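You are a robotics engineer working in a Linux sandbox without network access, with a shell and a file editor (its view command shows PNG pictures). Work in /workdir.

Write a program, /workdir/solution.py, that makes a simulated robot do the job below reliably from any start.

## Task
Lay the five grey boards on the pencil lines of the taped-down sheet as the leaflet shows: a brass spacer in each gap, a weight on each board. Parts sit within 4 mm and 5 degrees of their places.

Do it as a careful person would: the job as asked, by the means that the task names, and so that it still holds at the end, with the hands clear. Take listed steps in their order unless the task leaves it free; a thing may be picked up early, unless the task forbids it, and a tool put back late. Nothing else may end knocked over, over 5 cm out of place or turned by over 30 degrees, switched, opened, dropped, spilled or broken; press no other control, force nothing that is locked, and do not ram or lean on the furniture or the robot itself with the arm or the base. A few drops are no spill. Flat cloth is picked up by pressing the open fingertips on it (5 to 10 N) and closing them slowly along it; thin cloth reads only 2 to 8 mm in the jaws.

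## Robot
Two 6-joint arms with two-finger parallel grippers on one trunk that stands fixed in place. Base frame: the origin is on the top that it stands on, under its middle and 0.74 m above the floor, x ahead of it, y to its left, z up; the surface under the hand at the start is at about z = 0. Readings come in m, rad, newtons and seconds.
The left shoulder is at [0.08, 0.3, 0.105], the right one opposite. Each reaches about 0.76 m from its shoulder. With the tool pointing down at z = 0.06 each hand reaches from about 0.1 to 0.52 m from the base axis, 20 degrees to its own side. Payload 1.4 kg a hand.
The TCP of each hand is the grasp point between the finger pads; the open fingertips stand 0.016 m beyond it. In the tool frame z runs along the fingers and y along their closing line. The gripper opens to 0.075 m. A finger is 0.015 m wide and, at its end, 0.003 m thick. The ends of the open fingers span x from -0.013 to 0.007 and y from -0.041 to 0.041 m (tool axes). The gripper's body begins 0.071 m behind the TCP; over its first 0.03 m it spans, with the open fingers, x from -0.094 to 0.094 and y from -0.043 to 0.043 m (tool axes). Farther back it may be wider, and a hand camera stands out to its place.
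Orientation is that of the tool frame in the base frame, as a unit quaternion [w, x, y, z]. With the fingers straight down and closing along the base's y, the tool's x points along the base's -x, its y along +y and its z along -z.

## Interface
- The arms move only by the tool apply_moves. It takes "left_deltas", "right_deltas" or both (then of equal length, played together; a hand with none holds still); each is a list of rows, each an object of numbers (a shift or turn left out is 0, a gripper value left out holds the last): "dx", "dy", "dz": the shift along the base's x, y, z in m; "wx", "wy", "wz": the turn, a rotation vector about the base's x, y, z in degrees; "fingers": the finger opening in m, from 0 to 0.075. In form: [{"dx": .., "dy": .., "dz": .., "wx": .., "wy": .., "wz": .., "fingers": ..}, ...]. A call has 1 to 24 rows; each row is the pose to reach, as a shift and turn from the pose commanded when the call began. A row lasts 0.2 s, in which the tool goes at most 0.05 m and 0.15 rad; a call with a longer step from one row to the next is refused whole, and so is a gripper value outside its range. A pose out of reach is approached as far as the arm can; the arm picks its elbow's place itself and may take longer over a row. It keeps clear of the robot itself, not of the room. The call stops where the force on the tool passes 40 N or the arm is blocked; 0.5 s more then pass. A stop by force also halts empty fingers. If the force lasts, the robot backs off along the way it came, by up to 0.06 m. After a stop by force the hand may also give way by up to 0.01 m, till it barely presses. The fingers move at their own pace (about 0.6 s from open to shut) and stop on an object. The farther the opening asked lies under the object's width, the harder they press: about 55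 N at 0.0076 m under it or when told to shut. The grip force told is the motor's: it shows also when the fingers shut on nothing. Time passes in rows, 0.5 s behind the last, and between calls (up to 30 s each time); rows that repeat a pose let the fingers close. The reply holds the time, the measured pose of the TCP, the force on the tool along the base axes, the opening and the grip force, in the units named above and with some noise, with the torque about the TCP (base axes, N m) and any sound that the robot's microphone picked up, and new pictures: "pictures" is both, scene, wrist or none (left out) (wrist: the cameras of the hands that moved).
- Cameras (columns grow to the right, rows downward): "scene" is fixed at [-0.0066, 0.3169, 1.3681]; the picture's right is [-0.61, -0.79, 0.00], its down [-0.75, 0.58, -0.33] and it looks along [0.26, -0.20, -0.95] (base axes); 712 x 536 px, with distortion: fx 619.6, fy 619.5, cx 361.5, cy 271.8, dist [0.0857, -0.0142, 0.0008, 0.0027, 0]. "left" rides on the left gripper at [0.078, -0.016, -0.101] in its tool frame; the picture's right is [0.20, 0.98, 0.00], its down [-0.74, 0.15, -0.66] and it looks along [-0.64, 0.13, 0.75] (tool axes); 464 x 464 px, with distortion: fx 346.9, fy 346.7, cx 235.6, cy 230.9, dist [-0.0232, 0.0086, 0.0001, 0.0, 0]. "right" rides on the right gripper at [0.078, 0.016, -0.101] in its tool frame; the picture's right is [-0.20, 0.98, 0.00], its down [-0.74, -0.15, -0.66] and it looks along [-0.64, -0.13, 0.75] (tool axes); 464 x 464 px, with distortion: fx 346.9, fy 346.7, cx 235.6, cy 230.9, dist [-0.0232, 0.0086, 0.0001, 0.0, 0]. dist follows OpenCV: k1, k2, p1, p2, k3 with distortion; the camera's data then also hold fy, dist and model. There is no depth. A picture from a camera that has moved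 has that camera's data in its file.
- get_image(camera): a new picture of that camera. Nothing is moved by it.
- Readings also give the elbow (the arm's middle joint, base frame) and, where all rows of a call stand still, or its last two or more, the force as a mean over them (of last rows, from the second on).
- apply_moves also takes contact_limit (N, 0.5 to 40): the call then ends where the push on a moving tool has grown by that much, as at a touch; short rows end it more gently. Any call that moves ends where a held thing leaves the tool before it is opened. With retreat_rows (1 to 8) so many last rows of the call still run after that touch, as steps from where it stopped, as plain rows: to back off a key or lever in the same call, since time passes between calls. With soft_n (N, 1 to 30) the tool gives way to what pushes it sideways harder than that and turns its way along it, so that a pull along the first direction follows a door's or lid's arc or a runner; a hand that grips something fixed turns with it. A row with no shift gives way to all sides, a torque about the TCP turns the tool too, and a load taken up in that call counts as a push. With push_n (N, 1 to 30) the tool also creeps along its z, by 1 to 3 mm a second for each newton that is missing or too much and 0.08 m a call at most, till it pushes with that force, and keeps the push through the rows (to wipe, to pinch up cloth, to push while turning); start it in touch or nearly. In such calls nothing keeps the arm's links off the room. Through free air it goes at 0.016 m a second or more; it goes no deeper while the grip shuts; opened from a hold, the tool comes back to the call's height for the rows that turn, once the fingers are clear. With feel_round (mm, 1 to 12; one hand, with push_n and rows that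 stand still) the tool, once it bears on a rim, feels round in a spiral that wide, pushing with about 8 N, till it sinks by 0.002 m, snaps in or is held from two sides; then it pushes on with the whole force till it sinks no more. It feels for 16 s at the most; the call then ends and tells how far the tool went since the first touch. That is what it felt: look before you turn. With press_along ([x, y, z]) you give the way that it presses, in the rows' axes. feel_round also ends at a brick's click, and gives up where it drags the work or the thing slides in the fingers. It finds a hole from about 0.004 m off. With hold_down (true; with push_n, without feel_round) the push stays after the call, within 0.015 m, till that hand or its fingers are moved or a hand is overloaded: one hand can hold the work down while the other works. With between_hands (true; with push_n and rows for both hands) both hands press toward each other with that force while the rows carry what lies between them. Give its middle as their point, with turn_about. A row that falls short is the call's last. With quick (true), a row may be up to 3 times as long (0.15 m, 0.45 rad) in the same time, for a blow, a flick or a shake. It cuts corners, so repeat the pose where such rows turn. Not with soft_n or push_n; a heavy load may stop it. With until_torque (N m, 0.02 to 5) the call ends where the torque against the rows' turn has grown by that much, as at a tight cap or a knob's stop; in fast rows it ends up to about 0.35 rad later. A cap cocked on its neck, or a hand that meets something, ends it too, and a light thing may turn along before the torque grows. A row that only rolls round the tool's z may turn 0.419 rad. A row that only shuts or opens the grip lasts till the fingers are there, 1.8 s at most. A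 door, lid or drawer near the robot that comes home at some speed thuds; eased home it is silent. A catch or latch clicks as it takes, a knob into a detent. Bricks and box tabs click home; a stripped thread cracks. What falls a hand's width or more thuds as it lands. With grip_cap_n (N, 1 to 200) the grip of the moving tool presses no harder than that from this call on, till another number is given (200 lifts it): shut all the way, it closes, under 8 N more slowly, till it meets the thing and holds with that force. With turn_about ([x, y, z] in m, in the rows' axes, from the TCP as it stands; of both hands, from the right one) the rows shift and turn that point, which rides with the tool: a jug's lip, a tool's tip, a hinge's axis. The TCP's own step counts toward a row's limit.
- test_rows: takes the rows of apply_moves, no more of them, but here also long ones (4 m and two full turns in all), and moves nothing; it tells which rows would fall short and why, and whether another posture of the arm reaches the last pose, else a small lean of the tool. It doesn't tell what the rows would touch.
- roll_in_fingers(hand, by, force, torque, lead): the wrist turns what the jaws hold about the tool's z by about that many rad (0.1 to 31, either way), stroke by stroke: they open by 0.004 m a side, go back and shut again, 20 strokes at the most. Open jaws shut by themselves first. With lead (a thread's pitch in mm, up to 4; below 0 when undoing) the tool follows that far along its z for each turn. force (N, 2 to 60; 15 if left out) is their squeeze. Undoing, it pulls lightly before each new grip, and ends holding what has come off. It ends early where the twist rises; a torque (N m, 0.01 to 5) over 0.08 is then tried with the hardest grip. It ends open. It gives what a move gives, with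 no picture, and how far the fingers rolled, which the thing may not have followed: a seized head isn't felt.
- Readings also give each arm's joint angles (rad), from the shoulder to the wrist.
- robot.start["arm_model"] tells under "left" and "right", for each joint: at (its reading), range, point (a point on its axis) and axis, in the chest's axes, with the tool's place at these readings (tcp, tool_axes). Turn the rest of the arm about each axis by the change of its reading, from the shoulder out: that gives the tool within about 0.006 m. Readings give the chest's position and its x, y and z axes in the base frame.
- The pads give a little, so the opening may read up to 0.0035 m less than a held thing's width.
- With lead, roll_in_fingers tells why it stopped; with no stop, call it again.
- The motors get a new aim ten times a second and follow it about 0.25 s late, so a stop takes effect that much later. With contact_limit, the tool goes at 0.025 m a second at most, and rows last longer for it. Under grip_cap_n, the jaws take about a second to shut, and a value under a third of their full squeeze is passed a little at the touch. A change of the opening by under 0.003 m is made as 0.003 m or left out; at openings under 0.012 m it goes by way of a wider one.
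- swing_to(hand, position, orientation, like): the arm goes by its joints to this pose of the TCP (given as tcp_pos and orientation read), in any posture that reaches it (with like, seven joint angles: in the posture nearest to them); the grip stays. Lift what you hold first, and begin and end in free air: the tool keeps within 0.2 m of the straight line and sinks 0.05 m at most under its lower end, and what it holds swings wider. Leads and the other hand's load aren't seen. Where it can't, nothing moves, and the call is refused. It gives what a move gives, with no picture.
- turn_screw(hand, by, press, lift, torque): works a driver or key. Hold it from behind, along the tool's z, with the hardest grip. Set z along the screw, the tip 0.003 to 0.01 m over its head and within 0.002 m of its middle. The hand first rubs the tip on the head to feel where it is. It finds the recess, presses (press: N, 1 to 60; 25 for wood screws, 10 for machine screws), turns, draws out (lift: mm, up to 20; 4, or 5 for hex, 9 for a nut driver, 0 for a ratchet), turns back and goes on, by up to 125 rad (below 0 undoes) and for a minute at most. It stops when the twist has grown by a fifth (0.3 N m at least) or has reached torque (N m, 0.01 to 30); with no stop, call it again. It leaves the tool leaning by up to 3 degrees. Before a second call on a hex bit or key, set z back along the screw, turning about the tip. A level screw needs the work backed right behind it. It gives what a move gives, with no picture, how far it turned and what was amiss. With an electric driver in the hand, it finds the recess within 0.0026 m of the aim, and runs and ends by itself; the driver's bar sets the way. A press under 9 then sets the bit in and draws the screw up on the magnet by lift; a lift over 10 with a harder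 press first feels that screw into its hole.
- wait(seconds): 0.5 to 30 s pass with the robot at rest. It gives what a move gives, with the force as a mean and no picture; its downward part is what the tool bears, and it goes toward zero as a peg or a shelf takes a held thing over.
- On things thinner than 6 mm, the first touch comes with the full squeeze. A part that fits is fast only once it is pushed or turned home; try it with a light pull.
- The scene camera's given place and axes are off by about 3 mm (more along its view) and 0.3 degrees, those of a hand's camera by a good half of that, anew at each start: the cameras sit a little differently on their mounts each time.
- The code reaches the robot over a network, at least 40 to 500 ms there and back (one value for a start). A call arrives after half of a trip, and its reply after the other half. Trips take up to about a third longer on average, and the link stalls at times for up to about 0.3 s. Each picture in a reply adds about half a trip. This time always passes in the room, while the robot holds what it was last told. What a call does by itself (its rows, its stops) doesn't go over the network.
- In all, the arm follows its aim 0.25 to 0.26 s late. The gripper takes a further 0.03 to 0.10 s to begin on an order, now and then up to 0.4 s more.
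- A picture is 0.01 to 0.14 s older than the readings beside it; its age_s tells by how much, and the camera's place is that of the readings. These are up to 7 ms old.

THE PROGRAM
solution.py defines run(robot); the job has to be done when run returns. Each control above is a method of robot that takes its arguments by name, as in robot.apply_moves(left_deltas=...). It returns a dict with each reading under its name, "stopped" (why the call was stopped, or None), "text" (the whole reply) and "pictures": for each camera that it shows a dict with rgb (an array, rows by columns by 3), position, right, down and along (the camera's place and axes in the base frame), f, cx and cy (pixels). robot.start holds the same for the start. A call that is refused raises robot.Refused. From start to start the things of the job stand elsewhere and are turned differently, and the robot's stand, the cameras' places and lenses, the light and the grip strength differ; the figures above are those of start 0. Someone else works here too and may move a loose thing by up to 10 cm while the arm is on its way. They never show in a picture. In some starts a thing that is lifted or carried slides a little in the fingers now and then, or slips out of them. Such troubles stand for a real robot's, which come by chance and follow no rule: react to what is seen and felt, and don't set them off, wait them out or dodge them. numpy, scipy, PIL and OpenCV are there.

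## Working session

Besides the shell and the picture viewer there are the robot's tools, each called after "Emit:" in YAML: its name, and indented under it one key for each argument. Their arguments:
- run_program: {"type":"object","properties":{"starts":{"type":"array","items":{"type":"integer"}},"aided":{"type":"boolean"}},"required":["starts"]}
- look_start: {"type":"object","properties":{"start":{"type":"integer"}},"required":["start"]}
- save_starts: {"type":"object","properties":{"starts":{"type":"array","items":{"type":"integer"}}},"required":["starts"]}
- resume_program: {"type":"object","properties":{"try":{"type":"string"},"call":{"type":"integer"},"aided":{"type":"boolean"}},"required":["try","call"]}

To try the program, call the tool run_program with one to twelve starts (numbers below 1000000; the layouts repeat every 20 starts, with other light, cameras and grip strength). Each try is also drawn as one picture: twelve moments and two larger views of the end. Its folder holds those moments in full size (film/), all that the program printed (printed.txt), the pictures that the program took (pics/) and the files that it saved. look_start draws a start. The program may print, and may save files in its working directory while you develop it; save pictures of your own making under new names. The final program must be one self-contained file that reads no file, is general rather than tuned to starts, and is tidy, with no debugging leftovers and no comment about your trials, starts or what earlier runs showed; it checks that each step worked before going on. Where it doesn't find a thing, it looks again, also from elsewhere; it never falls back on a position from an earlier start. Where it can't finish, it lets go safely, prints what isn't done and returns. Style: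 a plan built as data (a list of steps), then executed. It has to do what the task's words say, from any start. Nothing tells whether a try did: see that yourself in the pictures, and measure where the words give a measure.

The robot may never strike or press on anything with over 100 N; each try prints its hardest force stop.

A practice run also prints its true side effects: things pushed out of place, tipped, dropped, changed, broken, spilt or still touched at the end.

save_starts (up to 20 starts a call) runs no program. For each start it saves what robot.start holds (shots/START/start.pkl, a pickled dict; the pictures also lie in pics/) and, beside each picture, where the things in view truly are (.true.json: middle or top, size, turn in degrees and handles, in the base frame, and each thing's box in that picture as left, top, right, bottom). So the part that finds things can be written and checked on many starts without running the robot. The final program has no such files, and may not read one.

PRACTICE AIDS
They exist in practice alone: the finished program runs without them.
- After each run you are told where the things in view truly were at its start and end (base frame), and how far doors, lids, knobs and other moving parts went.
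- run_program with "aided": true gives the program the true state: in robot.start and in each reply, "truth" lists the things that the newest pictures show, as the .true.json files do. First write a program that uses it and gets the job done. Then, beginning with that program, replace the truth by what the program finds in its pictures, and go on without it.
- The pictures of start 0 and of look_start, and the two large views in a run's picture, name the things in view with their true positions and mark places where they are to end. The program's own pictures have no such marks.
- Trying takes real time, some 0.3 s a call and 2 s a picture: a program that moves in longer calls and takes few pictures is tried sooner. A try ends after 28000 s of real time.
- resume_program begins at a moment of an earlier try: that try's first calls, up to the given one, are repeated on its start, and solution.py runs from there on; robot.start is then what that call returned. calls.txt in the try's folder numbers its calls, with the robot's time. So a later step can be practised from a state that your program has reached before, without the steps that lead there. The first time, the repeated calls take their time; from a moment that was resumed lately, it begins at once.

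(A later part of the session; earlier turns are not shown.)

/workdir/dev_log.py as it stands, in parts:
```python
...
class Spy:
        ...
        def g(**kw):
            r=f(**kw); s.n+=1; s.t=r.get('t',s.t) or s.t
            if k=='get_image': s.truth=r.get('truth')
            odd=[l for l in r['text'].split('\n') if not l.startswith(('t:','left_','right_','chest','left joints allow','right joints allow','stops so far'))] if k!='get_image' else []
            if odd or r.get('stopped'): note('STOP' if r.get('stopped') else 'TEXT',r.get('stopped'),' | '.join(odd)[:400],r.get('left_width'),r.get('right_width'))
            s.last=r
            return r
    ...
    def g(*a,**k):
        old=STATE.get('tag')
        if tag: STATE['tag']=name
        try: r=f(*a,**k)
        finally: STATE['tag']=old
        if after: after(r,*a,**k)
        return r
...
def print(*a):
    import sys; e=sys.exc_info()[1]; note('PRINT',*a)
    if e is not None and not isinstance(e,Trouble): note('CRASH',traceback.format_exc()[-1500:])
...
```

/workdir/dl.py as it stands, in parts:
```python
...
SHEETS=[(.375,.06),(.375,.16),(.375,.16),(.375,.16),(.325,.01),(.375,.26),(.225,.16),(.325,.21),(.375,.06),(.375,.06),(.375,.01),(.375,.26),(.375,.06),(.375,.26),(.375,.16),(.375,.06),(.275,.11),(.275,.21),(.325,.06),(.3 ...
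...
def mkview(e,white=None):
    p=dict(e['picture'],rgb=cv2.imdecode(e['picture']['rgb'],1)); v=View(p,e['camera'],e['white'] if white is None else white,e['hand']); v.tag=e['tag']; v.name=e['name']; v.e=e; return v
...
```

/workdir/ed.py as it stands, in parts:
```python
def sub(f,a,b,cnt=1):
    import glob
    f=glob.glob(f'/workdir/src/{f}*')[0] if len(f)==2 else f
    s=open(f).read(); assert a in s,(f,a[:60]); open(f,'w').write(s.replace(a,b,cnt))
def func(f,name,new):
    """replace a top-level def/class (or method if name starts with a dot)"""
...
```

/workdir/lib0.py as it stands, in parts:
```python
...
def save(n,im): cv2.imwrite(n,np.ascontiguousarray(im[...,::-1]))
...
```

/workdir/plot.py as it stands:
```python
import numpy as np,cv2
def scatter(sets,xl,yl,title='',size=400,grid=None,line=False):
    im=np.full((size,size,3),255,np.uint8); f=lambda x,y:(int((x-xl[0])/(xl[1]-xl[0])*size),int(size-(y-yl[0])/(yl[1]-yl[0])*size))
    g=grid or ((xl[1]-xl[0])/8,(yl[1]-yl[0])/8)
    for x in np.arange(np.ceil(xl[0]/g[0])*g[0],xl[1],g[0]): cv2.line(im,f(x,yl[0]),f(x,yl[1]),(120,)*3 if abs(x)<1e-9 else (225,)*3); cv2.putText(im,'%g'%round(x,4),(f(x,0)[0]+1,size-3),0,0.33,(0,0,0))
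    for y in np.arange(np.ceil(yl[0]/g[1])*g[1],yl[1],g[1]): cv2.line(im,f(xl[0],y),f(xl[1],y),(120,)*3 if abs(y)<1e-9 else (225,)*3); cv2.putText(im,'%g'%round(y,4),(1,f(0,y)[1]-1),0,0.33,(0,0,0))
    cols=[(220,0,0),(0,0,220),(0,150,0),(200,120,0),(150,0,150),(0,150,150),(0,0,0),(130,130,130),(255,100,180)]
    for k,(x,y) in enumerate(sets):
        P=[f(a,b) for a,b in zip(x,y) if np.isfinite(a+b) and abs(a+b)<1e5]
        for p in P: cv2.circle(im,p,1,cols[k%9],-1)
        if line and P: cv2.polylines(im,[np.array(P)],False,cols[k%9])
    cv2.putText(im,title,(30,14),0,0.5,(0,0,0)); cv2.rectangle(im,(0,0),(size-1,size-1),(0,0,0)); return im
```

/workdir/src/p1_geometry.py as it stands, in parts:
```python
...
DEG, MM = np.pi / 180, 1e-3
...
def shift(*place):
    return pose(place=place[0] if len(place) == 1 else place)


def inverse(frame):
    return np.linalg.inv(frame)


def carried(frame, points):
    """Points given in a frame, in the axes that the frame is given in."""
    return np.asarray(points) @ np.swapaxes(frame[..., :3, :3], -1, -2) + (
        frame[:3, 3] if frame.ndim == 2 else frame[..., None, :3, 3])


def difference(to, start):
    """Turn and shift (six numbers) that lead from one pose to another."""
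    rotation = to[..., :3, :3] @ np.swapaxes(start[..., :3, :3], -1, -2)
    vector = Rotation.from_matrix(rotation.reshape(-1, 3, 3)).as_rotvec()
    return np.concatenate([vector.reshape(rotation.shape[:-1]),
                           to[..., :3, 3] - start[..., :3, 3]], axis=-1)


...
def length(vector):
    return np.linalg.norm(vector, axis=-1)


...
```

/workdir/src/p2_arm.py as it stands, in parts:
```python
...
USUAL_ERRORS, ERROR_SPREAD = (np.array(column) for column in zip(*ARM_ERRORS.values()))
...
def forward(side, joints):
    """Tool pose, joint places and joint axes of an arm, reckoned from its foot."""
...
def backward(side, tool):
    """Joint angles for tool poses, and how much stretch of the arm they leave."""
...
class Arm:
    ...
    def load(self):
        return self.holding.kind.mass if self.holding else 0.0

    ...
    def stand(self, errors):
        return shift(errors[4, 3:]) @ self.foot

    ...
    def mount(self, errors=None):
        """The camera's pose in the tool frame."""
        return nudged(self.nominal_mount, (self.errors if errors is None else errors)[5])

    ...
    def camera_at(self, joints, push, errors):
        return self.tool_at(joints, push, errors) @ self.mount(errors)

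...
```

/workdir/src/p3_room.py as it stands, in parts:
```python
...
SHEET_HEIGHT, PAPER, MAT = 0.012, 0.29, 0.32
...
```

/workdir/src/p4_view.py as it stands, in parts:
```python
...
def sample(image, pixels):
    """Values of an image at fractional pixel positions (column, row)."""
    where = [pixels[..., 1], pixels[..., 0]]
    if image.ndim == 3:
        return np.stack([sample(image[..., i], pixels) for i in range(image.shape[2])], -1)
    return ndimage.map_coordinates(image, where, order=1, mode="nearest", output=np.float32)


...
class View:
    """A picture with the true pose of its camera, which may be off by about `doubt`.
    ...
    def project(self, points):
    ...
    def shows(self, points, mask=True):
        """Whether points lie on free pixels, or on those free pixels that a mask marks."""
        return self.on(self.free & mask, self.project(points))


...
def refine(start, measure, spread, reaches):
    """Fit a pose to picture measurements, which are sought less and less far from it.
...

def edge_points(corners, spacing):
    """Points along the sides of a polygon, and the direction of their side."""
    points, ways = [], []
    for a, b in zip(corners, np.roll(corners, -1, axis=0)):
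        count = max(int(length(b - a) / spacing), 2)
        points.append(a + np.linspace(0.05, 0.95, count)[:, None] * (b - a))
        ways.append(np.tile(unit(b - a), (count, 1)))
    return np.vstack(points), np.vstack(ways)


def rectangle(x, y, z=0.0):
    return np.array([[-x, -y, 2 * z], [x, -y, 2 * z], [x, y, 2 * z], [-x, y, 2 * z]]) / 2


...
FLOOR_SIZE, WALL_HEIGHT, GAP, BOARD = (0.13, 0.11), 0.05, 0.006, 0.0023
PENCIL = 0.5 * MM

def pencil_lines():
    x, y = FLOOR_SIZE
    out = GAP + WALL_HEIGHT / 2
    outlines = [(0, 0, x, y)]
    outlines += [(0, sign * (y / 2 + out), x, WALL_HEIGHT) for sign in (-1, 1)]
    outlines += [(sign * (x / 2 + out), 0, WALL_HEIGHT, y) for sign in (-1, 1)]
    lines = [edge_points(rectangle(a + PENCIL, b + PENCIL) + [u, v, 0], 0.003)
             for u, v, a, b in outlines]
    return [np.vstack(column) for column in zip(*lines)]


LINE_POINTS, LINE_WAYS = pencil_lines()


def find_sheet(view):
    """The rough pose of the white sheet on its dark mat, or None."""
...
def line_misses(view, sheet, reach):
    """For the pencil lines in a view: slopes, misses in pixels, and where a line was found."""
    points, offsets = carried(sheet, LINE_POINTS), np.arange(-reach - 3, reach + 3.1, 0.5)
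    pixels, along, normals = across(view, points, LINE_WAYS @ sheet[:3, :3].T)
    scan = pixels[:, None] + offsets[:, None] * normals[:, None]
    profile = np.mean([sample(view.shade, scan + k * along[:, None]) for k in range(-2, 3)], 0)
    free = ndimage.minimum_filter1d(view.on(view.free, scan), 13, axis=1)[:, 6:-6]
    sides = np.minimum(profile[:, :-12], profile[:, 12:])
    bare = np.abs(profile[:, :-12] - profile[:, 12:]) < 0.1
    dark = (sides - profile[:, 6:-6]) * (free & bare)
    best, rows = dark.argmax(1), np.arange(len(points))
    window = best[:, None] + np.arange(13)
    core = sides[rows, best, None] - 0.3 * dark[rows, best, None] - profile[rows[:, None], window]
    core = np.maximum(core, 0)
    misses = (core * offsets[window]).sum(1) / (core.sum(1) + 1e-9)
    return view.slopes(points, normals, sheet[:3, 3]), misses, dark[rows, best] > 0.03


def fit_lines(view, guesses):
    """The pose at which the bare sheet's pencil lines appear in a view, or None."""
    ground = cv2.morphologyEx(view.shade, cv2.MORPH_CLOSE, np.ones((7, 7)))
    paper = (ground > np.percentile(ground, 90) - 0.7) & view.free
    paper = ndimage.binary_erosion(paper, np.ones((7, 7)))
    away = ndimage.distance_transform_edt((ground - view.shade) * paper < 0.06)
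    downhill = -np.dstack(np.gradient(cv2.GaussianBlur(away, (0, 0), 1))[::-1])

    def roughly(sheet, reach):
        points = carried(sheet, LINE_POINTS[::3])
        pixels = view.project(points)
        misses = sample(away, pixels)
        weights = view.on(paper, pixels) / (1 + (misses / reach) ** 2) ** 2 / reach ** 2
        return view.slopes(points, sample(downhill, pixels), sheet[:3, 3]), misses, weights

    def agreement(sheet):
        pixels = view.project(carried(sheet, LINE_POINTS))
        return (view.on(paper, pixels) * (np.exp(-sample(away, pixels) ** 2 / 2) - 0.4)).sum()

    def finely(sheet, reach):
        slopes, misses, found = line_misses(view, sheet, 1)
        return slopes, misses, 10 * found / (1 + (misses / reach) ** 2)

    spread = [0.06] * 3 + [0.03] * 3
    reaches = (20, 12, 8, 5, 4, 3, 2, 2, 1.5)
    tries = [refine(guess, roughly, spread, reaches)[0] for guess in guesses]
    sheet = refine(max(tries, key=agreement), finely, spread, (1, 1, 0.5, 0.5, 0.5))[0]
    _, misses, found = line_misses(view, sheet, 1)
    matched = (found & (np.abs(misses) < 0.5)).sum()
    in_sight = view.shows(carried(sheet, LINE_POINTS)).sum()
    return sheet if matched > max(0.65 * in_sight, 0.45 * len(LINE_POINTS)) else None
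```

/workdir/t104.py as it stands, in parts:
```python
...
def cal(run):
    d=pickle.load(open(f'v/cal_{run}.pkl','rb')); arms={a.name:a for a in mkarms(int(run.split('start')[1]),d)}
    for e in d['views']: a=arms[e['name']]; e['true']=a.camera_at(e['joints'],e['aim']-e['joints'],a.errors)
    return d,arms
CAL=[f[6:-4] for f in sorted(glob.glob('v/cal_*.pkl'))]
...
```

```bash
cd /workdir && cp -r src old/src_0104a && cat ed.py && python - <<'E'
from ed import *
func('p4','pencil_lines','''def sheet_marks():
    """Points on the pencil lines and on the paper's rim, and the directions of their lines."""
    x, y = FLOOR_SIZE
    out = GAP + WALL_HEIGHT / 2
    outlines = [(0, 0, x, y)]
    outlines += [(0, sign * (y / 2 + out), x, WALL_HEIGHT) for sign in (-1, 1)]
    outlines += [(sign * (x / 2 + out), 0, WALL_HEIGHT, y) for sign in (-1, 1)]
    lines = [edge_points(rectangle(a + PENCIL, b + PENCIL) + [u, v, 0], 0.003)
             for u, v, a, b in outlines]
    lines.append(edge_points(rectangle(PAPER, PAPER), 0.004, 0.12))
    return [np.vstack(column) for column in zip(*lines)]
''')
sub('p4','LINE_POINTS, LINE_WAYS = pencil_lines()\n','LINE_POINTS, LINE_WAYS = sheet_marks()\nON_RIM = np.abs(LINE_POINTS).max(1) > PAPER / 2 - MM\n')
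sub('p4','def edge_points(corners, spacing):','def edge_points(corners, spacing, spare=0.05):')
sub('p4','np.linspace(0.05, 0.95, count)','np.linspace(spare, 1 - spare, count)')
sub('p4','''for k in range(-2, 3)], 0)
    free =''','''for k in range(-2, 3)], 0)
    light = np.exp(profile[ON_RIM] - profile[ON_RIM].max(1, keepdims=True))
    profile[ON_RIM] = SIGN * np.gradient(light, axis=1)  # the step into the dark becomes a dip, too
    free =''')
E
cat > t106.py <<'E'
from t104 import *
import dl
dl.SIGN=float(sys.argv[1])
side=np.argmax(np.c_[LINE_POINTS[:,:2],-LINE_POINTS[:,:2]],1)
for run in CAL:
    d,arms=cal(run)
    for nm in('left','right'):
      R=[]
      for e in d['views']:
        if e['name']!=nm: continue
        v=mkview(dict(e,white=None)); v.camera=e['true']
        def fin(sheet,reach):
            s,m,f=line_misses(v,sheet,2); return s,m,10*f*~ON_RIM/(1+(m/reach)**2)
        sh=refine(d['sheet'],fin,[.01]*3+[.003]*3,(1,1,.5,.5,.5))[0]; s,m,f=line_misses(v,sh,2)
        if (f&~ON_RIM&(abs(m)<.5)).sum()<350: continue
        per=np.abs((s[:,3:5]*(np.abs(LINE_WAYS[:,:2])<.5)).sum(1))*MM
        R.append(np.c_[side,m,per][f&ON_RIM])
      if R:
        R=np.vstack(R); print(run[-3:],nm[0],np.array([np.median(R[R[:,0]==k,1]) for k in range(4)]),'sd %.2f'%(1.48*np.median(abs(R[:,1]-np.median(R[:,1])))),np.polyfit(R[abs(R[:,1])<1.2,2],R[abs(R[:,1])<1.2,1],1),len(R),end=' | ')
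    print()
E
OMP_NUM_THREADS=1 python t106.py -1
```

```text
def sub(f,a,b,cnt=1):
    import glob
    f=glob.glob(f'/workdir/src/{f}*')[0] if len(f)==2 else f
    s=open(f).read(); assert a in s,(f,a[:60]); open(f,'w').write(s.replace(a,b,cnt))
def func(f,name,new):
    """replace a top-level def/class (or method if name starts with a dot)"""
    import glob,re
    f=glob.glob(f'/workdir/src/{f}*')[0]; s=open(f).read(); ind='    ' if name[0]=='.' else ''
    m=re.search(r'^(%s@.*\n)*%s(def|class) %s\b'%(ind,ind,name.lstrip('.')),s,re.M); assert m,(f,name)
    e=re.search(r'\n\n+(?=%s)'%(r' {0,4}\S' if ind else r'\S'),s[m.end():]); end=m.end()+e.start() if e else len(s.rstrip('\n'))
    if not new.strip(): s=s[:m.start()]+s[end:].lstrip('\n')
    else: s=s[:m.start()]+new.strip('\n')+s[end:]
    open(f,'w').write(s)
162 l [-0.44 -0.49 -0.45 -0.48] sd 0.08 [-0.06 -0.41] 1469 | 162 r [-0.26 -0.23 -0.24 -0.34] sd 0.07 [-0.13 -0.18] 1820 | 
164 l [-0.26 -0.33 -0.25 -0.26] sd 0.07 [-0.09 -0.21] 1679 | 164 r [-0.09 -0.06 -0.09 -0.17] sd 0.06 [-0.1  -0.03] 1700 | 
165 l [-0.28 -0.28 -0.23 -0.28] sd 0.06 [ 0.01 -0.28] 1584 | 165 r [-0.22 -0.18 -0.22 -0.3 ] sd 0.07 [-0.13 -0.14] 1966 | 
166 l [-0.36 -0.38 -0.28 -0.36] sd 0.08 [-0.07 -0.3 ] 1278 | 166 r [-0.33 -0.29 -0.28 -0.41] sd 0.07 [-0.17 -0.21] 1652 | 
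167 l [-0.13 -0.14 -0.14 -0.14] sd 0.09 [-0.14 -0.03] 1461 | 167 r [-0.29 -0.27 -0.26 -0.36] sd 0.07 [-0.13 -0.2 ] 1866 | 
169 l [-0.28 -0.35 -0.24 -0.28] sd 0.08 [-0.06 -0.24] 1785 | 169 r [-0.64 -0.5  -0.52 -0.74] sd 0.15 [-0.11 -0.5 ] 1305 | 
170 l [-0.32 -0.34 -0.3  -0.33] sd 0.08 [-0.04 -0.3 ] 1734 | 170 r [-0.26 -0.24 -0.24 -0.3 ] sd 0.06 [-0.06 -0.22] 1685 | 
171 l [-0.08 -0.06 -0.1  -0.1 ] sd 0.06 [-0.11 -0.  ] 1384 | 171 r [-0.31 -0.28 -0.3  -0.43] sd 0.07 [-0.13 -0.23] 1801 | 
173 l [-0.29 -0.31 -0.32 -0.32] sd 0.07 [-0.06 -0.27] 1265 | 173 r [-0.45 -0.42 -0.47 -0.56] sd 0.07 [-0.16 -0.35] 1845 | 
174 l [-0.33 -0.37 -0.3  -0.34] sd 0.08 [-0.04 -0.31] 1422 | 174 r [-0.19 -0.16 -0.2  -0.25] sd 0.07 [-0.05 -0.16] 1731 | 
178 l [-0.31 -0.37 -0.28 -0.31] sd 0.07 [-0.11 -0.24] 1596 | 178 r [-0.43 -0.39 -0.44 -0.53] sd 0.10 [-0.18 -0.32] 1689 | 
```

```bash
cd /workdir && python - <<'E'
from ed import *
sub('p4','''    light = np.exp(profile[ON_RIM] - profile[ON_RIM].max(1, keepdims=True))
    profile[ON_RIM] = SIGN * np.gradient(light, axis=1)  # the step into the dark becomes a dip, too
''','''    light = np.exp(2.2 * (profile[ON_RIM] - profile[ON_RIM].max(1, keepdims=True)))
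    profile[ON_RIM] = -0.6 * np.gradient(light, axis=1)  # so the rim's step makes a dip, too
''')
E
OMP_NUM_THREADS=1 python t106.py -1 | cut -c1-38,60-100
```

```text
162 l [0.12 0.08 0.13 0.08] sd 0.08 [-2 r [0.18 0.17 0.2  0.09] sd 0.08 [-0.09 
164 l [0.17 0.09 0.2  0.16] sd 0.09 [-4 r [0.27 0.28 0.27 0.21] sd 0.05 [-0.07 
165 l [0.15 0.14 0.21 0.15] sd 0.08 [0r [0.19 0.21 0.21 0.12] sd 0.07 [-0.09  0
166 l [0.1  0.09 0.19 0.09] sd 0.08 [-6 r [0.14 0.16 0.2  0.06] sd 0.08 [-0.13 
167 l [0.22 0.23 0.22 0.23] sd 0.07 [-r [0.14 0.15 0.19 0.07] sd 0.08 [-0.09  0
169 l [0.15 0.08 0.21 0.15] sd 0.09 [-9 r [-0.18 -0.01 -0.01 -0.22] sd 0.19 [-0
170 l [0.07 0.07 0.1  0.06] sd 0.07 [0r [0.17 0.17 0.19 0.11] sd 0.07 [-0.03  0
171 l [0.27 0.28 0.26 0.26] sd 0.05 [-1 r [0.15 0.17 0.19 0.05] sd 0.07 [-0.09 
173 l [0.14 0.12 0.13 0.12] sd 0.08 [-3 r [0.1  0.11 0.11 0.01] sd 0.07 [-0.11 
174 l [0.15 0.11 0.2  0.13] sd 0.08 [-4 r [0.2  0.22 0.2  0.15] sd 0.07 [-0.01 
178 l [0.14 0.09 0.19 0.13] sd 0.09 [-8 r [0.13 0.16 0.14 0.03] sd 0.10 [-0.12 
```

```bash
cd /workdir && python - <<'E'
from ed import *
sub('p4','np.exp(2.2 * (profile','np.exp(2 * (profile')
func('p4','fit_lines','''def fit_lines(view, guesses):
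    """The pose at which the bare sheet's rim and pencil lines appear in a view, or None."""
    def field(marks, shown):
        """For each pixel: whether it could show a mark, and the distance and way to the nearest."""
        away = ndimage.distance_transform_edt(~marks)
        return np.dstack([shown, away, *np.gradient(-cv2.GaussianBlur(away, (0, 0), 1))[::-1]])

    shade = view.shade - np.percentile(view.shade, 90)
    ground = cv2.morphologyEx(shade, cv2.MORPH_CLOSE, np.ones((7, 7)))
    paper = ndimage.binary_erosion((ground > -0.7) & view.free, np.ones((7, 7)))
    pencil = field(paper & (ground - shade > 0.06), paper & ~view.glare)
    rim = field((shade > -0.45) & (ndimage.minimum_filter(shade * view.free, 5) < -0.9), view.free)
    on_rim = ON_RIM[::3, None]

    def probe(sheet):
        points = carried(sheet, LINE_POINTS[::3])
        pixels = view.project(points)
        return points, *np.where(on_rim, sample(rim, pixels), sample(pencil, pixels)).T

    def roughly(sheet, reach):
        points, shown, misses, *ways = probe(sheet)
        weights = shown / (1 + (misses / reach) ** 2) ** 2 / reach ** 2
        return view.slopes(points, np.transpose(ways), sheet[:3, 3]), misses, weights

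    def agreement(sheet):
        _, shown, misses, *_ = probe(sheet)
        return shown @ (np.exp(-misses ** 2 / 2) - 0.4)

    def finely(sheet, reach):
        slopes, misses, found = line_misses(view, sheet, max(reach, 1))
        return slopes, misses, 10 * found / (1 + (misses / reach) ** 2)

    spread = [0.06] * 3 + [0.03] * 3
    reaches = (20, 12, 8, 5, 4, 3, 2, 2, 1.5)
    tries = [refine(guess, roughly, spread, reaches)[0] for guess in guesses]
    sheet = refine(max(tries, key=agreement), finely, spread, (2, 1, 1, 0.5, 0.5))[0]
    slopes, misses, found = line_misses(view, sheet, 1)
    matched = found & (np.abs(misses) < 0.5)
    points = carried(sheet, LINE_POINTS)
    due = np.where(ON_RIM, view.shows(points), view.shows(points, ~view.glare)) | matched
    doubt = np.linalg.inv(slopes.T * matched @ slopes + np.eye(6)).diagonal()[:3].sum() ** 0.5
    STAT[:] = matched.sum() / max(due.sum(), 1), doubt / DEG, sheet
    return sheet if matched.sum() > 0.65 * due.sum() and doubt < 0.3 * DEG else None
''')
E
cat > t107.py <<'E'
from t104 import *
import dl
dl.STAT=[]
def blown(e,white,level,cast=0):
    rgb=cv2.imdecode(e['picture']['rgb'],1).astype(float)
    if level: rgb=rgb*level*np.exp(cast*np.array([.5,0,-.5]))/white
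    return dict(e['picture'],rgb=np.clip(np.rint(rgb),0,255).astype(np.uint8))
if __name__=='__main__':
  rng=np.random.default_rng(0); R=[]
  for run in CAL[int(sys.argv[1])::2]:
    d,arms=cal(run); S=d['sheet']
    for i,e in enumerate(d['views']):
        a=arms[e['name']]; ref=None
        if i%2 and run[-3:]!='169': continue
        for level in (0,300):
            if level and a.white.max()>250: continue
            cam0=a.camera_at(e['joints'],0,USUAL_ERRORS); v=View(blown(e,a.white,level),cam0,None,e['hand'])
            G=[cam0@inverse(a.camera_at(e['joints'],0,USUAL_ERRORS+ERROR_SPREAD*rng.normal(size=(6,6))))@S for _ in range(40)]
            t=time.time(); fit_lines(v,[S]+G); t=time.time()-t; sh,db,seen=dl.STAT; cam=S@inverse(seen)@cam0@shift(0,0,.15)
            df=difference(cam,e['true']@shift(0,0,.15) if ref is None else ref); ref=cam
            R.append([int(run[-3:]),i,level,sh,db,length(df[:3])/DEG,length(df[3:])/MM,t])
  np.save(f'v/r{sys.argv[1]}.npy',R)
E
export OMP_NUM_THREADS=1; python t107.py 0 & python t107.py 1; wait; cat > t108.py <<'E'
import numpy as np
np.set_printoptions(precision=2,suppress=True,linewidth=170)
R=np.vstack([np.load('v/r0.npy'),np.load('v/r1.npy')])
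for nm,m in(('plain',(R[:,2]==0)&(R[:,0]!=169)),('169',(R[:,2]==0)&(R[:,0]==169)&(R[:,1]>9)),('blown',R[:,2]>0)):
    r=R[m]; print(nm,len(r),'time %.2f'%r[:,7].mean())
    for lo,hi in((0,.08),(.08,.12),(.12,.16),(.16,.22),(.22,.3),(.3,.5),(.5,999)):
        q=r[(r[:,4]>lo)&(r[:,4]<=hi)]; g=q[q[:,3]>.65]
        if len(g): print('  ',lo,len(q),len(g),'share',np.percentile(g[:,3],[0,50]),'deg',np.percentile(g[:,5],[50,100]),'mm',np.percentile(g[:,6],[50,100]))
    print(r[r[:,3]<=.65][:6,:7])
E
python t108.py
```

```text
plain 105 time 0.14
   0 1 1 share [0.87 0.87] deg [0.11 0.11] mm [0.69 0.69]
   0.08 58 58 share [0.71 0.89] deg [0.11 0.32] mm [0.46 1.29]
   0.12 41 40 share [0.7  0.94] deg [0.1 4.1] mm [ 0.55 21.65]
   0.16 4 4 share [0.89 0.98] deg [0.14 0.17] mm [0.24 0.78]
   0.3 1 1 share [0.97 0.97] deg [0.16 0.16] mm [0.9 0.9]
[[173.     8.     0.     0.55   0.16   1.86   7.1 ]]
169 33 time 0.14
   0.08 6 6 share [0.78 0.88] deg [0.1  0.23] mm [0.71 1.25]
   0.12 13 12 share [0.71 0.8 ] deg [0.15 0.24] mm [0.74 2.04]
   0.16 5 4 share [0.87 0.95] deg [0.16 0.38] mm [2.69 3.07]
   0.22 4 3 share [0.76 0.85] deg [0.25 0.42] mm [1.51 2.24]
   0.3 4 3 share [0.72 0.73] deg [0.1  0.42] mm [1.12 2.54]
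   0.5 1 1 share [0.98 0.98] deg [0.2 0.2] mm [4.03 4.03]
[[169.    17.     0.     0.61   0.26   0.22   0.74]
 [169.    31.     0.     0.53   0.19   0.36   0.8 ]
 [169.    32.     0.     0.52   0.31   5.46  15.42]
 [169.    34.     0.     0.65   0.13   0.1    0.75]]
blown 104 time 0.14
   0.08 42 42 share [0.68 0.9 ] deg [0.06 0.17] mm [0.2 0.9]
   0.12 39 39 share [0.67 0.86] deg [0.06 0.27] mm [0.38 1.02]
   0.16 14 10 share [0.67 0.78] deg [0.13 1.84] mm [ 1.35 21.81]
   0.22 7 5 share [0.71 0.88] deg [0.21 2.16] mm [ 2.21 25.57]
   0.5 2 1 share [0.9 0.9] deg [0.3 0.3] mm [42.91 42.91]
[[162.     6.   300.     0.58   0.22   4.46  18.14]
 [162.    16.   300.     0.63   0.2    0.06   1.18]
 [170.    12.   300.     0.59   0.17   0.04   0.74]
 [173.     2.   300.     0.56   0.21   2.25  27.01]
 [173.     6.   300.     0.46   1.5    5.18  49.3 ]
 [173.     8.   300.     0.63   0.22   1.11   8.6 ]]
```

```bash
cd /workdir && cat >> t108.py <<'E'
print(R[(R[:,3]>.65)&(R[:,6]>2.5)][:,:7])
E
python t108.py | tail -12; cat > t109.py <<'E'
from t107 import *
ims=[]; rng=np.random.default_rng(0)
for spec in sys.argv[1:]:
    n,i,level=map(int,spec.split(':')); d,arms=cal(f'029_start{n}'); S=d['sheet']; e=d['views'][i]; a=arms[e['name']]
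    cam0=a.camera_at(e['joints'],0,USUAL_ERRORS); v=View(blown(e,a.white,level),cam0,None,e['hand'])
    G=[cam0@inverse(a.camera_at(e['joints'],0,USUAL_ERRORS+ERROR_SPREAD*rng.normal(size=(6,6))))@S for _ in range(40)]
    fit_lines(v,[S]+G); sh,db,seen=dl.STAT; im=v.picture['rgb'].copy(); im[~v.free]//=2
    for s,c in((S,(0,0,255)),(seen,(255,0,0))):
        for u in v.project(carried(s,LINE_POINTS[::2])): cv2.circle(im,tuple(np.rint(u).astype(int)),1,c,-1)
    cv2.putText(im,'%s %.2f %.2f'%(spec,sh,db),(5,450),0,.6,(255,255,0),2); ims.append(im); print(spec,((a.errors-USUAL_ERRORS)/ERROR_SPREAD)[[0,4]].ravel())
cv2.imwrite('v/a.png',np.hstack(ims)[...,::-1])
E
```

```text
 [162.    18.   300.     0.9    4.48   0.3   42.91]
 [173.     0.   300.     0.78   0.2    0.19   6.29]
 [173.     4.     0.     0.98   0.13   4.1   21.65]
 [173.     4.   300.     0.68   0.2    1.84  13.51]
 [173.     6.     0.     0.84   0.16   0.77   5.36]
 [173.    12.   300.     0.9    0.25   2.16  25.57]
 [169.    20.     0.     0.95   0.21   0.38   2.56]
 [169.    22.     0.     0.99   0.2    0.18   3.07]
 [169.    23.     0.     0.92   0.46   0.07   2.54]
 [169.    35.     0.     0.98   0.51   0.2    4.03]
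 [169.    41.     0.     0.95   0.21   0.15   2.81]
 [171.    16.   300.     0.86   0.23   1.01  11.78]]
```

```bash
cd /workdir && python t109.py 173:4:0 173:12:300 171:16:300 162:18:300
```

```text
173:4:0 [-0.77 -1.07 -1.87 -1.7  -1.42  0.68  1.53  1.03 -0.03  0.82 -0.57  0.02]
173:12:300 [-0.03 -1.51 -0.39  0.38 -0.08 -0.98  0.47  1.61 -0.    0.66 -0.68  0.26]
171:16:300 [ 0.09 -0.58 -0.12 -0.11  0.07 -0.15 -0.05  0.06  0.   -0.57  0.36  0.1 ]
162:18:300 [ 0.09  0.16 -0.4   0.12  0.23 -0.37 -0.24 -0.45  0.    5.37 -4.27  0.06]
```

View /workdir/v/a.png

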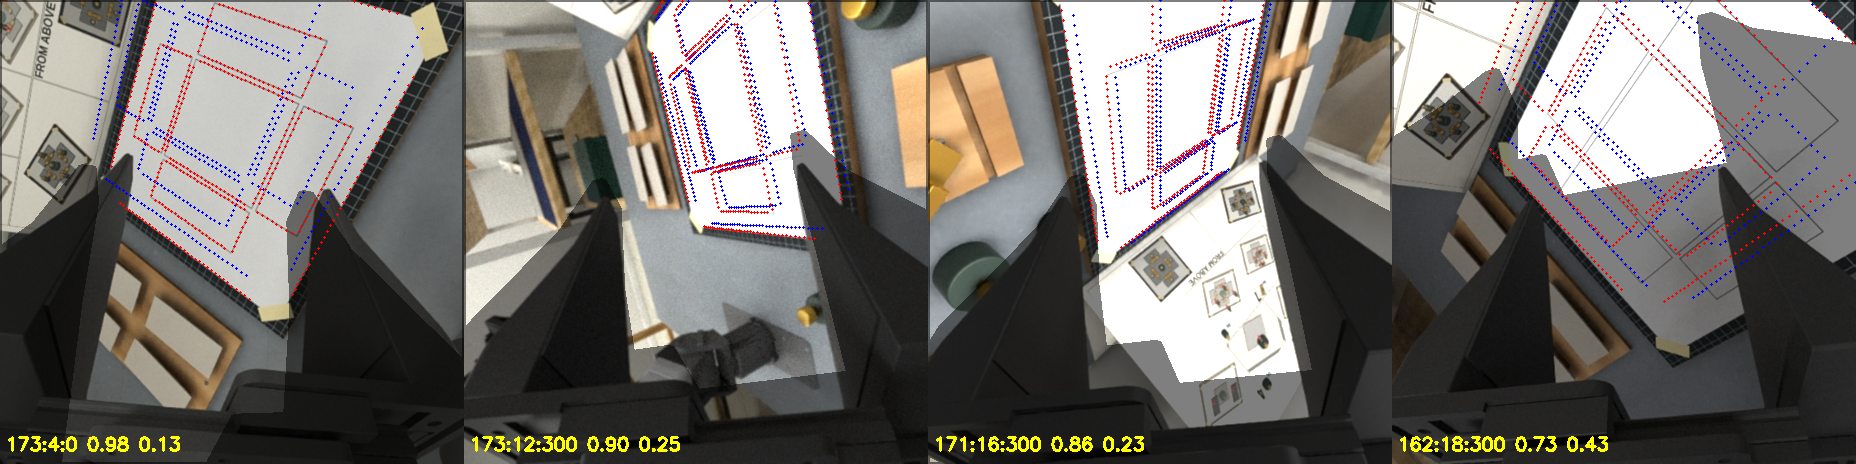

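```bash
cd /workdir && cat > t110.py <<'E'
from t104 import *
import gzip
d=pickle.load(gzip.open('runs/029_start162/small.gz')); print(d['sheet'][:2,3]*1e3,np.degrees(d['sheet'][1,0]))
print({t['name'] for e in d['views'] for t in e['truth'] or []})
last=None
for i,e in enumerate(d['views']):
    c=[(t['name'],t['centre'],t['yaw']) for t in e['truth'] or [] if 'sheet' in t['name'] or 'mat' in t['name']]
    if c and c!=last: print(i,c); last=c
print([ (t['name'][:8],t['centre']) for t in d['views'][-1]['truth'] if 'weight' in t['name']])
for nm in('left','right'): print(d[nm]['errors'][4,3:]*1e3)
for run in CAL:
  d,arms=cal(run)
  for a in arms.values():
    J,P,C=(np.array(c) for c in zip(*d[a.name]['sightings'])); df=difference(a.camera_at(J,P,a.errors)@shift(0,0,.15),C@shift(0,0,.15))
    print(run[-3:],a.name[0],sum(e['name']==a.name for e in d['views']),'%.1f'%(length(df[:,3:]).max()*1e3),(a.errors[4,3:]*1e3).round(),end=' | ')
  print((d['sheet'][:2,3]-SHEETS[int(run[-3:])%20])*1e3)
d,arms=cal('029_start173')
for i,e in enumerate(d['views'][:12]): print(i,np.degrees(e['joints']).round(),np.degrees(e['aim']-e['joints']).round(1),(difference(e['camera'],e['true'])[3:]*1e3).round())
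E
python t110.py
```

```text
[413. 130.] 0.0
{'small wall board', 'long wall board', 'leaflet', 'small iron weight', 'short wall board', 'pressing pad', 'grey floor board', 'six-sided bottom board', 'brass spacer', 'large iron weight'}
[('large ir', [0.376, 0.161, 0.036]), ('small ir', [0.376, 0.249, 0.036]), ('small ir', [0.376, 0.071, 0.036]), ('small ir', [0.276, 0.158, 0.036]), ('small ir', [0.475, 0.158, 0.036])]
[ 37.69 -29.15   0.27]
[ 37.58 -29.9    0.19]
162 l 10 1.5 [ 38. -29.   0.] | 162 r 10 0.6 [ 38. -30.   0.] | [ 38. -30.]
164 l 10 1.1 [ 1. 12. -2.] | 164 r 10 0.6 [ 1. 12.  1.] | [ 1. 12.]
165 l 10 1.0 [ 2. -6.  0.] | 165 r 11 0.9 [ 1. -7.  1.] | [ 2. -7.]
166 l 10 0.7 [-1. -6. -0.] | 166 r 10 1.0 [-1. -6.  1.] | [-1. -6.]
167 l 10 0.8 [ 7. -4. -1.] | 167 r 10 1.3 [ 7. -5.  1.] | [ 7. -5.]
169 l 10 1.7 [-13.  -4.  -0.] | 169 r 33 1.5 [-13.  -5.   1.] | [-13.  -5.]
170 l 11 0.9 [-15.  -5.   0.] | 170 r 10 1.2 [-5. -7.  0.] | [-10.  -6.]
171 l 10 9.4 [-4.  3. -1.] | 171 r 11 0.8 [-4.  3.  0.] | [-4.  2.]
173 l 11 5.7 [ 6. -4.  0.] | 173 r 12 0.9 [ 5. -5.  1.] | [ 5. -4.]
174 l 10 1.7 [ 2. -3.  0.] | 174 r 10 1.5 [ 2. -3. -0.] | [ 2. -3.]
178 l 10 1.3 [-2.  4. -1.] | 178 r 10 0.6 [-2.  4.  0.] | [-2.  4.]
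0 [  4. -16. 108.  68.  88.  -4.] [ 0.1  0.3 -0.1 -0.   0.4  0.4] [-1.  4.  1.]
1 [ 65. -25. 120.  82. 135. -25.] [-0.1  0.1  0.1  0.2 -0.1 -0.3] [0. 2. 0.]
2 [ -42.  -30.  119.   77.   53. -110.] [ 0.2 -0.1  0.4 -0.3 -0.1 -0.2] [-3.  3. -1.]
3 [ 31. -47. 124.  71. 106. 112.] [0.3 0.  0.1 0.  0.5 0.5] [ 3. -2.  1.]
4 [-28. -48. 127.  74.  62.  74.] [-1.   0.7  0.1  0.8 -1.3 -1.3] [-2. -0.  1.]
5 [ 31.  16.  88.  83. 121.  59.] [-0.   0.4 -0.5  0.1  0.5 -0.3] [1. 0. 1.]
6 [ 28. -57. 118.  81. 108. -58.] [-0.  -0.2  0.1 -0.1  0.2 -0.1] [2. 1. 1.]
7 [-30.   6.  98.  82.  59.  26.] [-0.3  0.2 -0.1 -0.2 -0.3  0.2] [ 1. -0.  1.]
8 [  -9.  -48.  138.   52.   71. -103.] [ 0.2 -0.1  0.3 -0.3  0.2 -0.1] [-1.  0.  1.]
9 [-11.   6.  87.  83.  70. -78.] [-0.   0.4 -0.7  0.1  0.3  0.2] [ 0. -0.  0.]
10 [ 41.   9.  92.  82. 122. -31.] [ 0.   0.4 -0.1  0.3  0.3  0.1] [0. 0. 0.]
11 [58. 18. 76. 48. 88. -2.] [ 0.   0.2 -0.4 -0.3 -0.4  0. ] [-12.  10.  -1.]
```

```bash
cd /workdir && cat > t111.py <<'E'
from t107 import *
rng=np.random.default_rng(0)
for run in CAL:
    d,arms=cal(run); S=d['sheet']; T={int(l.split()[0]):float(l.split()[1]) for l in open(f'runs/{run}/calls.txt') if l.split()[0].isdigit()}
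    for i,e in enumerate(d['views']):
        a=arms[e['name']]
        if run[-3:]=='169' and a.name=='right': continue
        v=View(blown(e,a.white,0),e['camera'],None,e['hand']); cam0=v.camera=e['true']
        G=[cam0@inverse(a.camera_at(e['joints'],0,a.errors+.7*ERROR_SPREAD*rng.normal(size=(6,6))))@S for _ in range(12)]
        fit_lines(v,[S]+G); sh,db,seen=dl.STAT; cam=S@inverse(seen)@cam0
        df=difference(cam@shift(0,0,.15),cam0@shift(0,0,.15))
        if length(df[3:])>.002 or abs(e['aim']-e['joints']).max()>.9*DEG:
            J=[backward(a.side,inverse(a.stand(a.errors))@c@inverse(a.mount()))[0] for c in(cam,cam0)]
            print(run[-3:],i,'%.2f %.1fmm'%(sh,length(df[3:])*1e3),np.degrees(e['joints']).round(),'from',np.degrees(d['views'][i-1]['joints']-e['joints']).round(),'true-model',np.degrees(J[0]-J[1]).round(1),'lead',np.degrees(e['aim']-e['joints']).round(1),e['picture']['age_s'],'%.1f %.1f'%(T[e['call']]-T[e['call']-1],T[e['call']-1]-T[e['call']-2]))
E
OMP_NUM_THREADS=1 python t111.py | sed 's/  */ /g'
```

```text
164 1 0.84 0.5mm [ -4. -19. 105. 80. 53. -110.] from [ 46. 16. -9. -14. 35. 107.] true-model [-0.1 -0.1 0.1 0. -0.1 -0.1] lead [-0.7 0.1 0.2 0.7 -0.8 -1.1] 0.028 0.1 2.9
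164 2 0.86 0.6mm [ 69. -59. 144. 47. 113. -87.] from [-73. 40. -38. 33. -60. -23.] true-model [-0.1 -0.1 -0. -0.1 -0.1 -0.3] lead [ 1. -0.1 0.1 0.1 0.8 0.5] 0.04 0.1 3.1
164 3 0.95 0.7mm [ 23. -51. 137. 54. 67. 88.] from [ 46. -8. 7. -7. 46. -175.] true-model [-0.2 -0.1 0. 0.1 -0. -0. ] lead [-0.4 -0.3 0.9 -0.6 -0.3 -0.2] 0.028 0.0 2.0
166 12 0.85 0.1mm [ 26. -23. 124. 56. 41. 47.] from [ 48. -37. 24. -24. 56. -145.] true-model [-0. 0. -0. 0. -0. -0.] lead [ 0.4 -0.3 0.6 -0.9 0.2 0.7] 0.042 0.4 2.3
166 15 0.99 1.0mm [68. 41. 44. 82. 89. -2.] from [ -24. -60. 64. -26. -24. -108.] true-model [-0.1 -0.3 0.6 -0.3 -0. 0. ] lead [-0. 0.8 -1.1 0.9 0. 0.2] 0.04 0.4 4.1
169 1 0.89 0.7mm [ -10. -19. 106. 79. 53. -109.] from [ 46. 17. -9. -13. 36. 106.] true-model [-0.2 0. -0.1 0.1 -0. -0.1] lead [-0.8 0.3 -0.3 1. -0.5 -0.9] 0.051 0.0 3.0
169 6 0.87 0.4mm [ 58. -50. 123. 70. 103. 60.] from [-67. 56. -24. 14. -58. -49.] true-model [ 0.3 -0.2 0.2 -0.1 0.2 0.3] lead [ 1.4 -0.2 0.6 -0.1 1.3 0.8] 0.042 0.1 2.9
170 18 0.99 0.1mm [ 35. 30. 64. 78. 71. -69.] from [39. -9. 17. -4. 56. 33.] true-model [ 0. -0.1 0.1 -0.1 0. -0.1] lead [-0.1 0.8 -1.1 1. -0.7 -0.2] 0.028 0.3 3.0
171 4 0.99 0.6mm [ 44. -42. 121. 74. 120. -73.] from [-78. -7. 5. 3. -60. 142.] true-model [-0.3 -0.2 0.2 -0.4 -0.2 -0.6] lead [-1.1 -0.3 0.4 -0.7 -0.9 -1.4] 0.09 0.2 2.8
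171 5 0.98 9.3mm [ -11. -50. 138. 54. 70. -103.] from [ 55. 8. -17. 20. 49. 30.] true-model [ 2.5 -0.3 0.1 -0.1 0.1 1.7] lead [-0.5 0.1 0.2 -0.2 -0.2 -1.2] 0.067 0.2 1.8
171 17 0.83 0.6mm [ 35. 30. 56. 72. 55. -14.] from [ 3. -28. 49. -37. 1. 54.] true-model [-0. -0.2 0.5 -0.3 -0.1 -0.1] lead [-0. 0.8 -1.2 0.8 -0.1 -0.5] 0.074 0.2 2.0
173 4 0.99 21.6mm [-28. -48. 127. 74. 62. 74.] from [59. 1. -2. -2. 44. 37.] true-model [ 7.4 -0.9 0.1 0.2 0.9 6.5] lead [-1. 0.7 0.1 0.8 -1.3 -1.3] 0.017 0.1 1.7
173 6 0.85 5.4mm [ 28. -57. 118. 81. 108. -58.] from [ 2. 73. -30. 2. 13. 117.] true-model [14.5 1.2 -0.6 2.6 9.6 11.4] lead [-0. -0.2 0.1 -0.1 0.2 -0.1] 0.045 0.1 3.7
173 18 0.76 0.5mm [ 35. 30. 56. 72. 55. -14.] from [ 3. -28. 49. -37. 1. 54.] true-model [-0. -0.1 0.2 -0.1 -0. -0.1] lead [-0.2 0.6 -1. 0.6 -0.3 -0.3] 0.045 0.1 1.9
174 5 0.92 0.5mm [ 9. -42. 136. 47. 72. -101.] from [-18. 52. -44. 33. -18. 7.] true-model [-0. 0. -0.1 0.1 -0.1 0.2] lead [ 0.9 -0.5 0.7 -0.5 0.7 0.2] 0.11 0.1 2.3
178 11 0.76 0.2mm [ 60. -69. 148. 42. 99. -97.] from [-10. 59. -50. 20. -12. 94.] true-model [ 0.3 -0. -0. 0. 0.4 0.3] lead [-1.2 -0.4 0.3 -0.4 -1.4 -0.9] 0.107 0.2 4.1
178 19 0.98 0.6mm [44. 30. 64. 77. 80. 38.] from [ -6. -43. 28. -2. -10. 56.] true-model [-0.1 -0. 0. -0.1 -0. -0.1] lead [ 0.3 0.9 -1.2 0.7 0.4 -0.2] 0.102 0.3 2.7
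```

```bash
cd /workdir && cat > t112.py <<'E'
from t104 import *
R=[]
for run in CAL:
  d,arms=cal(run)
  for a in arms.values():
    J,P,C=(np.array(c) for c in zip(*d[a.name]['sightings'])); df=difference(a.camera_at(J,P,a.errors)@shift(0,0,.15),C@shift(0,0,.15))
    R+=list(zip(length(forward(a.side,J)[1][:,4,:2]),length(df[:,3:])*1e3,length(df[:,:3])/DEG))
R=np.array(R)
for lo,hi in((0,.06),(.06,.08),(.08,.1),(.1,.12),(.12,.15),(.15,.2),(.2,.3),(.3,1)):
    q=R[(R[:,0]>lo)&(R[:,0]<=hi)]
    if len(q): print(lo,len(q),np.percentile(q[:,1],[50,90,100]),np.percentile(q[:,2],[50,100]))
d,arms=cal('029_start162'); e=d['scene'][0]; v=mkview(e); im=v.picture['rgb'].copy(); im[~v.free]=im[~v.free]//2+[60,0,0]
s=find_sheet(v); print(s[:3,3]*1e3); cv2.polylines(im,[np.rint(v.project(carried(s,rectangle(PAPER,PAPER)))).astype(np.int32)],True,(255,0,0)); cv2.imwrite('v/a.png',im[...,::-1])
E
OMP_NUM_THREADS=1 python t112.py; sed -n 125,241p src/p3_room.py
```

```text
0 3 [0.76 4.71 5.7 ] [0.22 0.77]
0.06 6 [1.13 1.55 1.75] [0.29 0.6 ]
0.08 12 [0.64 1.19 1.5 ] [0.18 0.25]
0.1 12 [0.92 1.63 9.39] [0.19 1.67]
0.12 10 [0.35 0.63 1.25] [0.11 0.3 ]
0.15 32 [0.46 0.8  1.43] [0.11 0.54]
0.2 58 [0.39 0.85 1.51] [0.1  0.28]
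0.3 87 [0.45 0.89 1.54] [0.09 0.28]
    @property
    def unseen(self):
        return ROOM_CORNER + CELL * np.argwhere(self.full)

    @cached_property
    def depth(self):
        """How deep each cell lies in unseen space (below zero: how far from it)."""
        return CELL * np.where(self.full, ndimage.distance_transform_edt(self.full) - 0.5,
                               0.5 - ndimage.distance_transform_edt(~self.full))

    def clearance(self, points, ignore=None):
        """How far points keep from the table and from all that is known."""
        solids = self.fixed + [(thing.pose, solid) for thing in self.things
                               if thing is not ignore for solid in thing.kind.solids]
        least = points[..., 2].copy()
        low, high = points.min(-2), points.max(-2)
        for frame, solid in solids:
            place = frame[:3, 3]
            near = length(place - np.clip(place, low, high)) < length(solid.size) + 0.06
            away = solid.distance(carried(inverse(frame), points[near]))
            least[near] = np.minimum(least[near], away)
        return least

    def intrusion(self, points, radii):
        """How far sets of balls reach into unseen space, with a margin."""
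        cells = np.moveaxis((points - ROOM_CORNER) / CELL, -1, 0)
        depth = ndimage.map_coordinates(self.depth, cells, order=1, mode="nearest")
        under = np.maximum(ROOM_CORNER[2] - 0.03 - points[..., 2], 0)
        return np.maximum(depth - under + radii + 0.006, 0).max(-1)

    def risk(self, arm, joints, width, load=(), ignore=None, margin=0.02, floor=0.0):
        """A cost for each of some postures; it is over TOUCH where the arm would touch."""
        balls = np.vstack([hand_balls(arm.side, width), *load])
        tools, places, axes = forward(arm.side, arm.true_joints(joints, 0.0, arm.errors))
        places = carried(arm.stand(arm.errors), places)
        elbow, knuckle, wrist = (places[:, None, i] for i in (2, 3, 4))
        links = np.hstack([knuckle + np.linspace(0, 1, 6)[:, None] * (elbow - knuckle),
                           wrist + 0.07 * arm.side * axes[:, None, 4]])
        points = np.hstack([carried(arm.stand(arm.errors) @ tools, balls[:, :3]), links])
        depths, radii = np.vstack([balls[:, 2:], [[-1, 0.04]] * 7]).T
        other_arm = carried(arm.foot, forward(arm.side, rest_posture(arm))[1][1:3]) * [1, -1, 1]
        berths = radii + np.where(depths < -0.15, 0.075, 0.05)
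        other_gap = (from_segment(points, *other_arm) - berths).min(1)
        away, tips = self.clearance(points, ignore) - radii, depths > -0.02
        gaps = np.stack([away[:, tips].min(1) / (0.4 * margin), away[:, ~tips].min(1) / margin,
                         np.minimum(own_gap(arm, joints, balls) / 0.04, other_gap / 0.05)])
        lowest = np.maximum(floor, FIXTURES * (depths < -0.045) * (self.ground(points) == 0))
        lowness = np.maximum(lowest + radii - points[..., 2], 0).max(1)
        return ([20, 20, 40] @ np.clip(1 - gaps, 0, 2) ** 2 + TOUCH * (gaps.min(0) < 0)
                + 1000 * (self.intrusion(points, radii) + lowness))


# ---------------------------------------------------------------- ways through the room

TUCKED = np.array([-26, 111, 85, 90, 0]) * DEG  # drawn in like this, an arm swings past the post


def raised(arm, joints, rise):
    """A posture above this one; the tool tilts and draws in or out as far as the arm demands."""
    tool = arm.tool_at(joints)
    out = unit((tool[:3, 3] - arm.foot[:3, 3]) * [1, 1, 0])
    tilt, back = grid(np.arange(0, 61, 6) * DEG, np.arange(-4, 8) * 0.02).T
    steps = np.hstack([np.outer(tilt, np.cross(out, Z)), rise * Z - np.outer(back, out)])
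    postures, slack = arm.solve(nudged(tool, steps))
    cramp = np.maximum(0.02 - own_gap(arm, postures, hand_balls(arm.side, arm.width)), 0)
    costs = tilt + 8 * np.abs(back) + 40 * cramp + 100 * (slack < 0.05)
    return postures[costs.argmin()] if slack.max() > 0.05 else joints


def best_way(room, arm, goal, width):
    """The lowest clear path of joint readings to a posture, and its cost."""
    load = balls_on(arm.holding.hulls(inverse(arm.tool))) if arm.holding else ()
    ends = np.array([arm.joints, goal])
    heights = arm.tool_at(ends)[:, 2, 3]

    def risk(joints):
        return room.risk(arm, joints, width, load, arm.holding, floor=0.05)

    at_ends, options = risk(ends), []
    for level in (0, 0.085, 0.115, 0.15, 0.2, 0.26, 0.33):
        if level and level <= heights.min():
            continue
        above = [raised(arm, joints, level - height) if level > height else joints
                 for joints, height in zip(ends, heights)]
        for detour in ([], [rest_posture(arm, 20 * DEG)], [[end[0], *TUCKED] for end in ends]):
            corners = np.array([ends[0], above[0], *detour, above[1], goal])
            samples = np.vstack([np.linspace(a, b, int(np.abs(b - a).max() / 0.04) + 2)
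                                 for a, b in zip(corners, corners[1:])])
            risks = risk(samples)
            excused = at_ends * np.exp(-(length(samples[:, None] - ends) / 0.25) ** 4)
            excess = np.maximum(risks - excused.max(1), 0).max()
            steps = length(np.diff(corners, axis=0))
            cost = excess + risks.mean() + 10 * level + 5 * len(detour)
            options.append((cost, corners[1:][steps > 0]))
            if excess < 5:
                break
        if options[-1][0] < 10 * level + 1:
            break
    return min(options, key=lambda option: option[0])


def travel(room, arm, goal, fingers=None):
    cost, path = best_way(room, arm, goal, max(arm.width, fingers or 0))
    if cost > 0.9 * TOUCH:
        raise NoWay(f"the {arm.name} arm has no clear way")
    if len(path):
        arm.trim = arm.trim / 2
        arm.follow(path, fingers=fingers)


def rest_posture(arm, bearing=75 * DEG):
    """The arm drawn in, with the hand high and turned out to its own side."""
    outward = about(Z, bearing * arm.side)
    tool = pose(outward @ about(Y, -25 * DEG) @ DOWN, outward @ [0.2, 0, 0.23])
    return backward(arm.side, tool)[0]

Traceback (most recent call last):
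  File "/workdir/t112.py", line 13, in <module>
    s=find_sheet(v); print(s[:3,3]*1e3); cv2.polylines(im,[np.rint(v.project(carried(s,rectangle(PAPER,PAPER)))).astype(np.int32)],True,(255,0,0)); cv2.imwrite('v/a.png',im[...,::-1])
                           ~^^^^^^
TypeError: 'NoneType' object is not subscriptable
```

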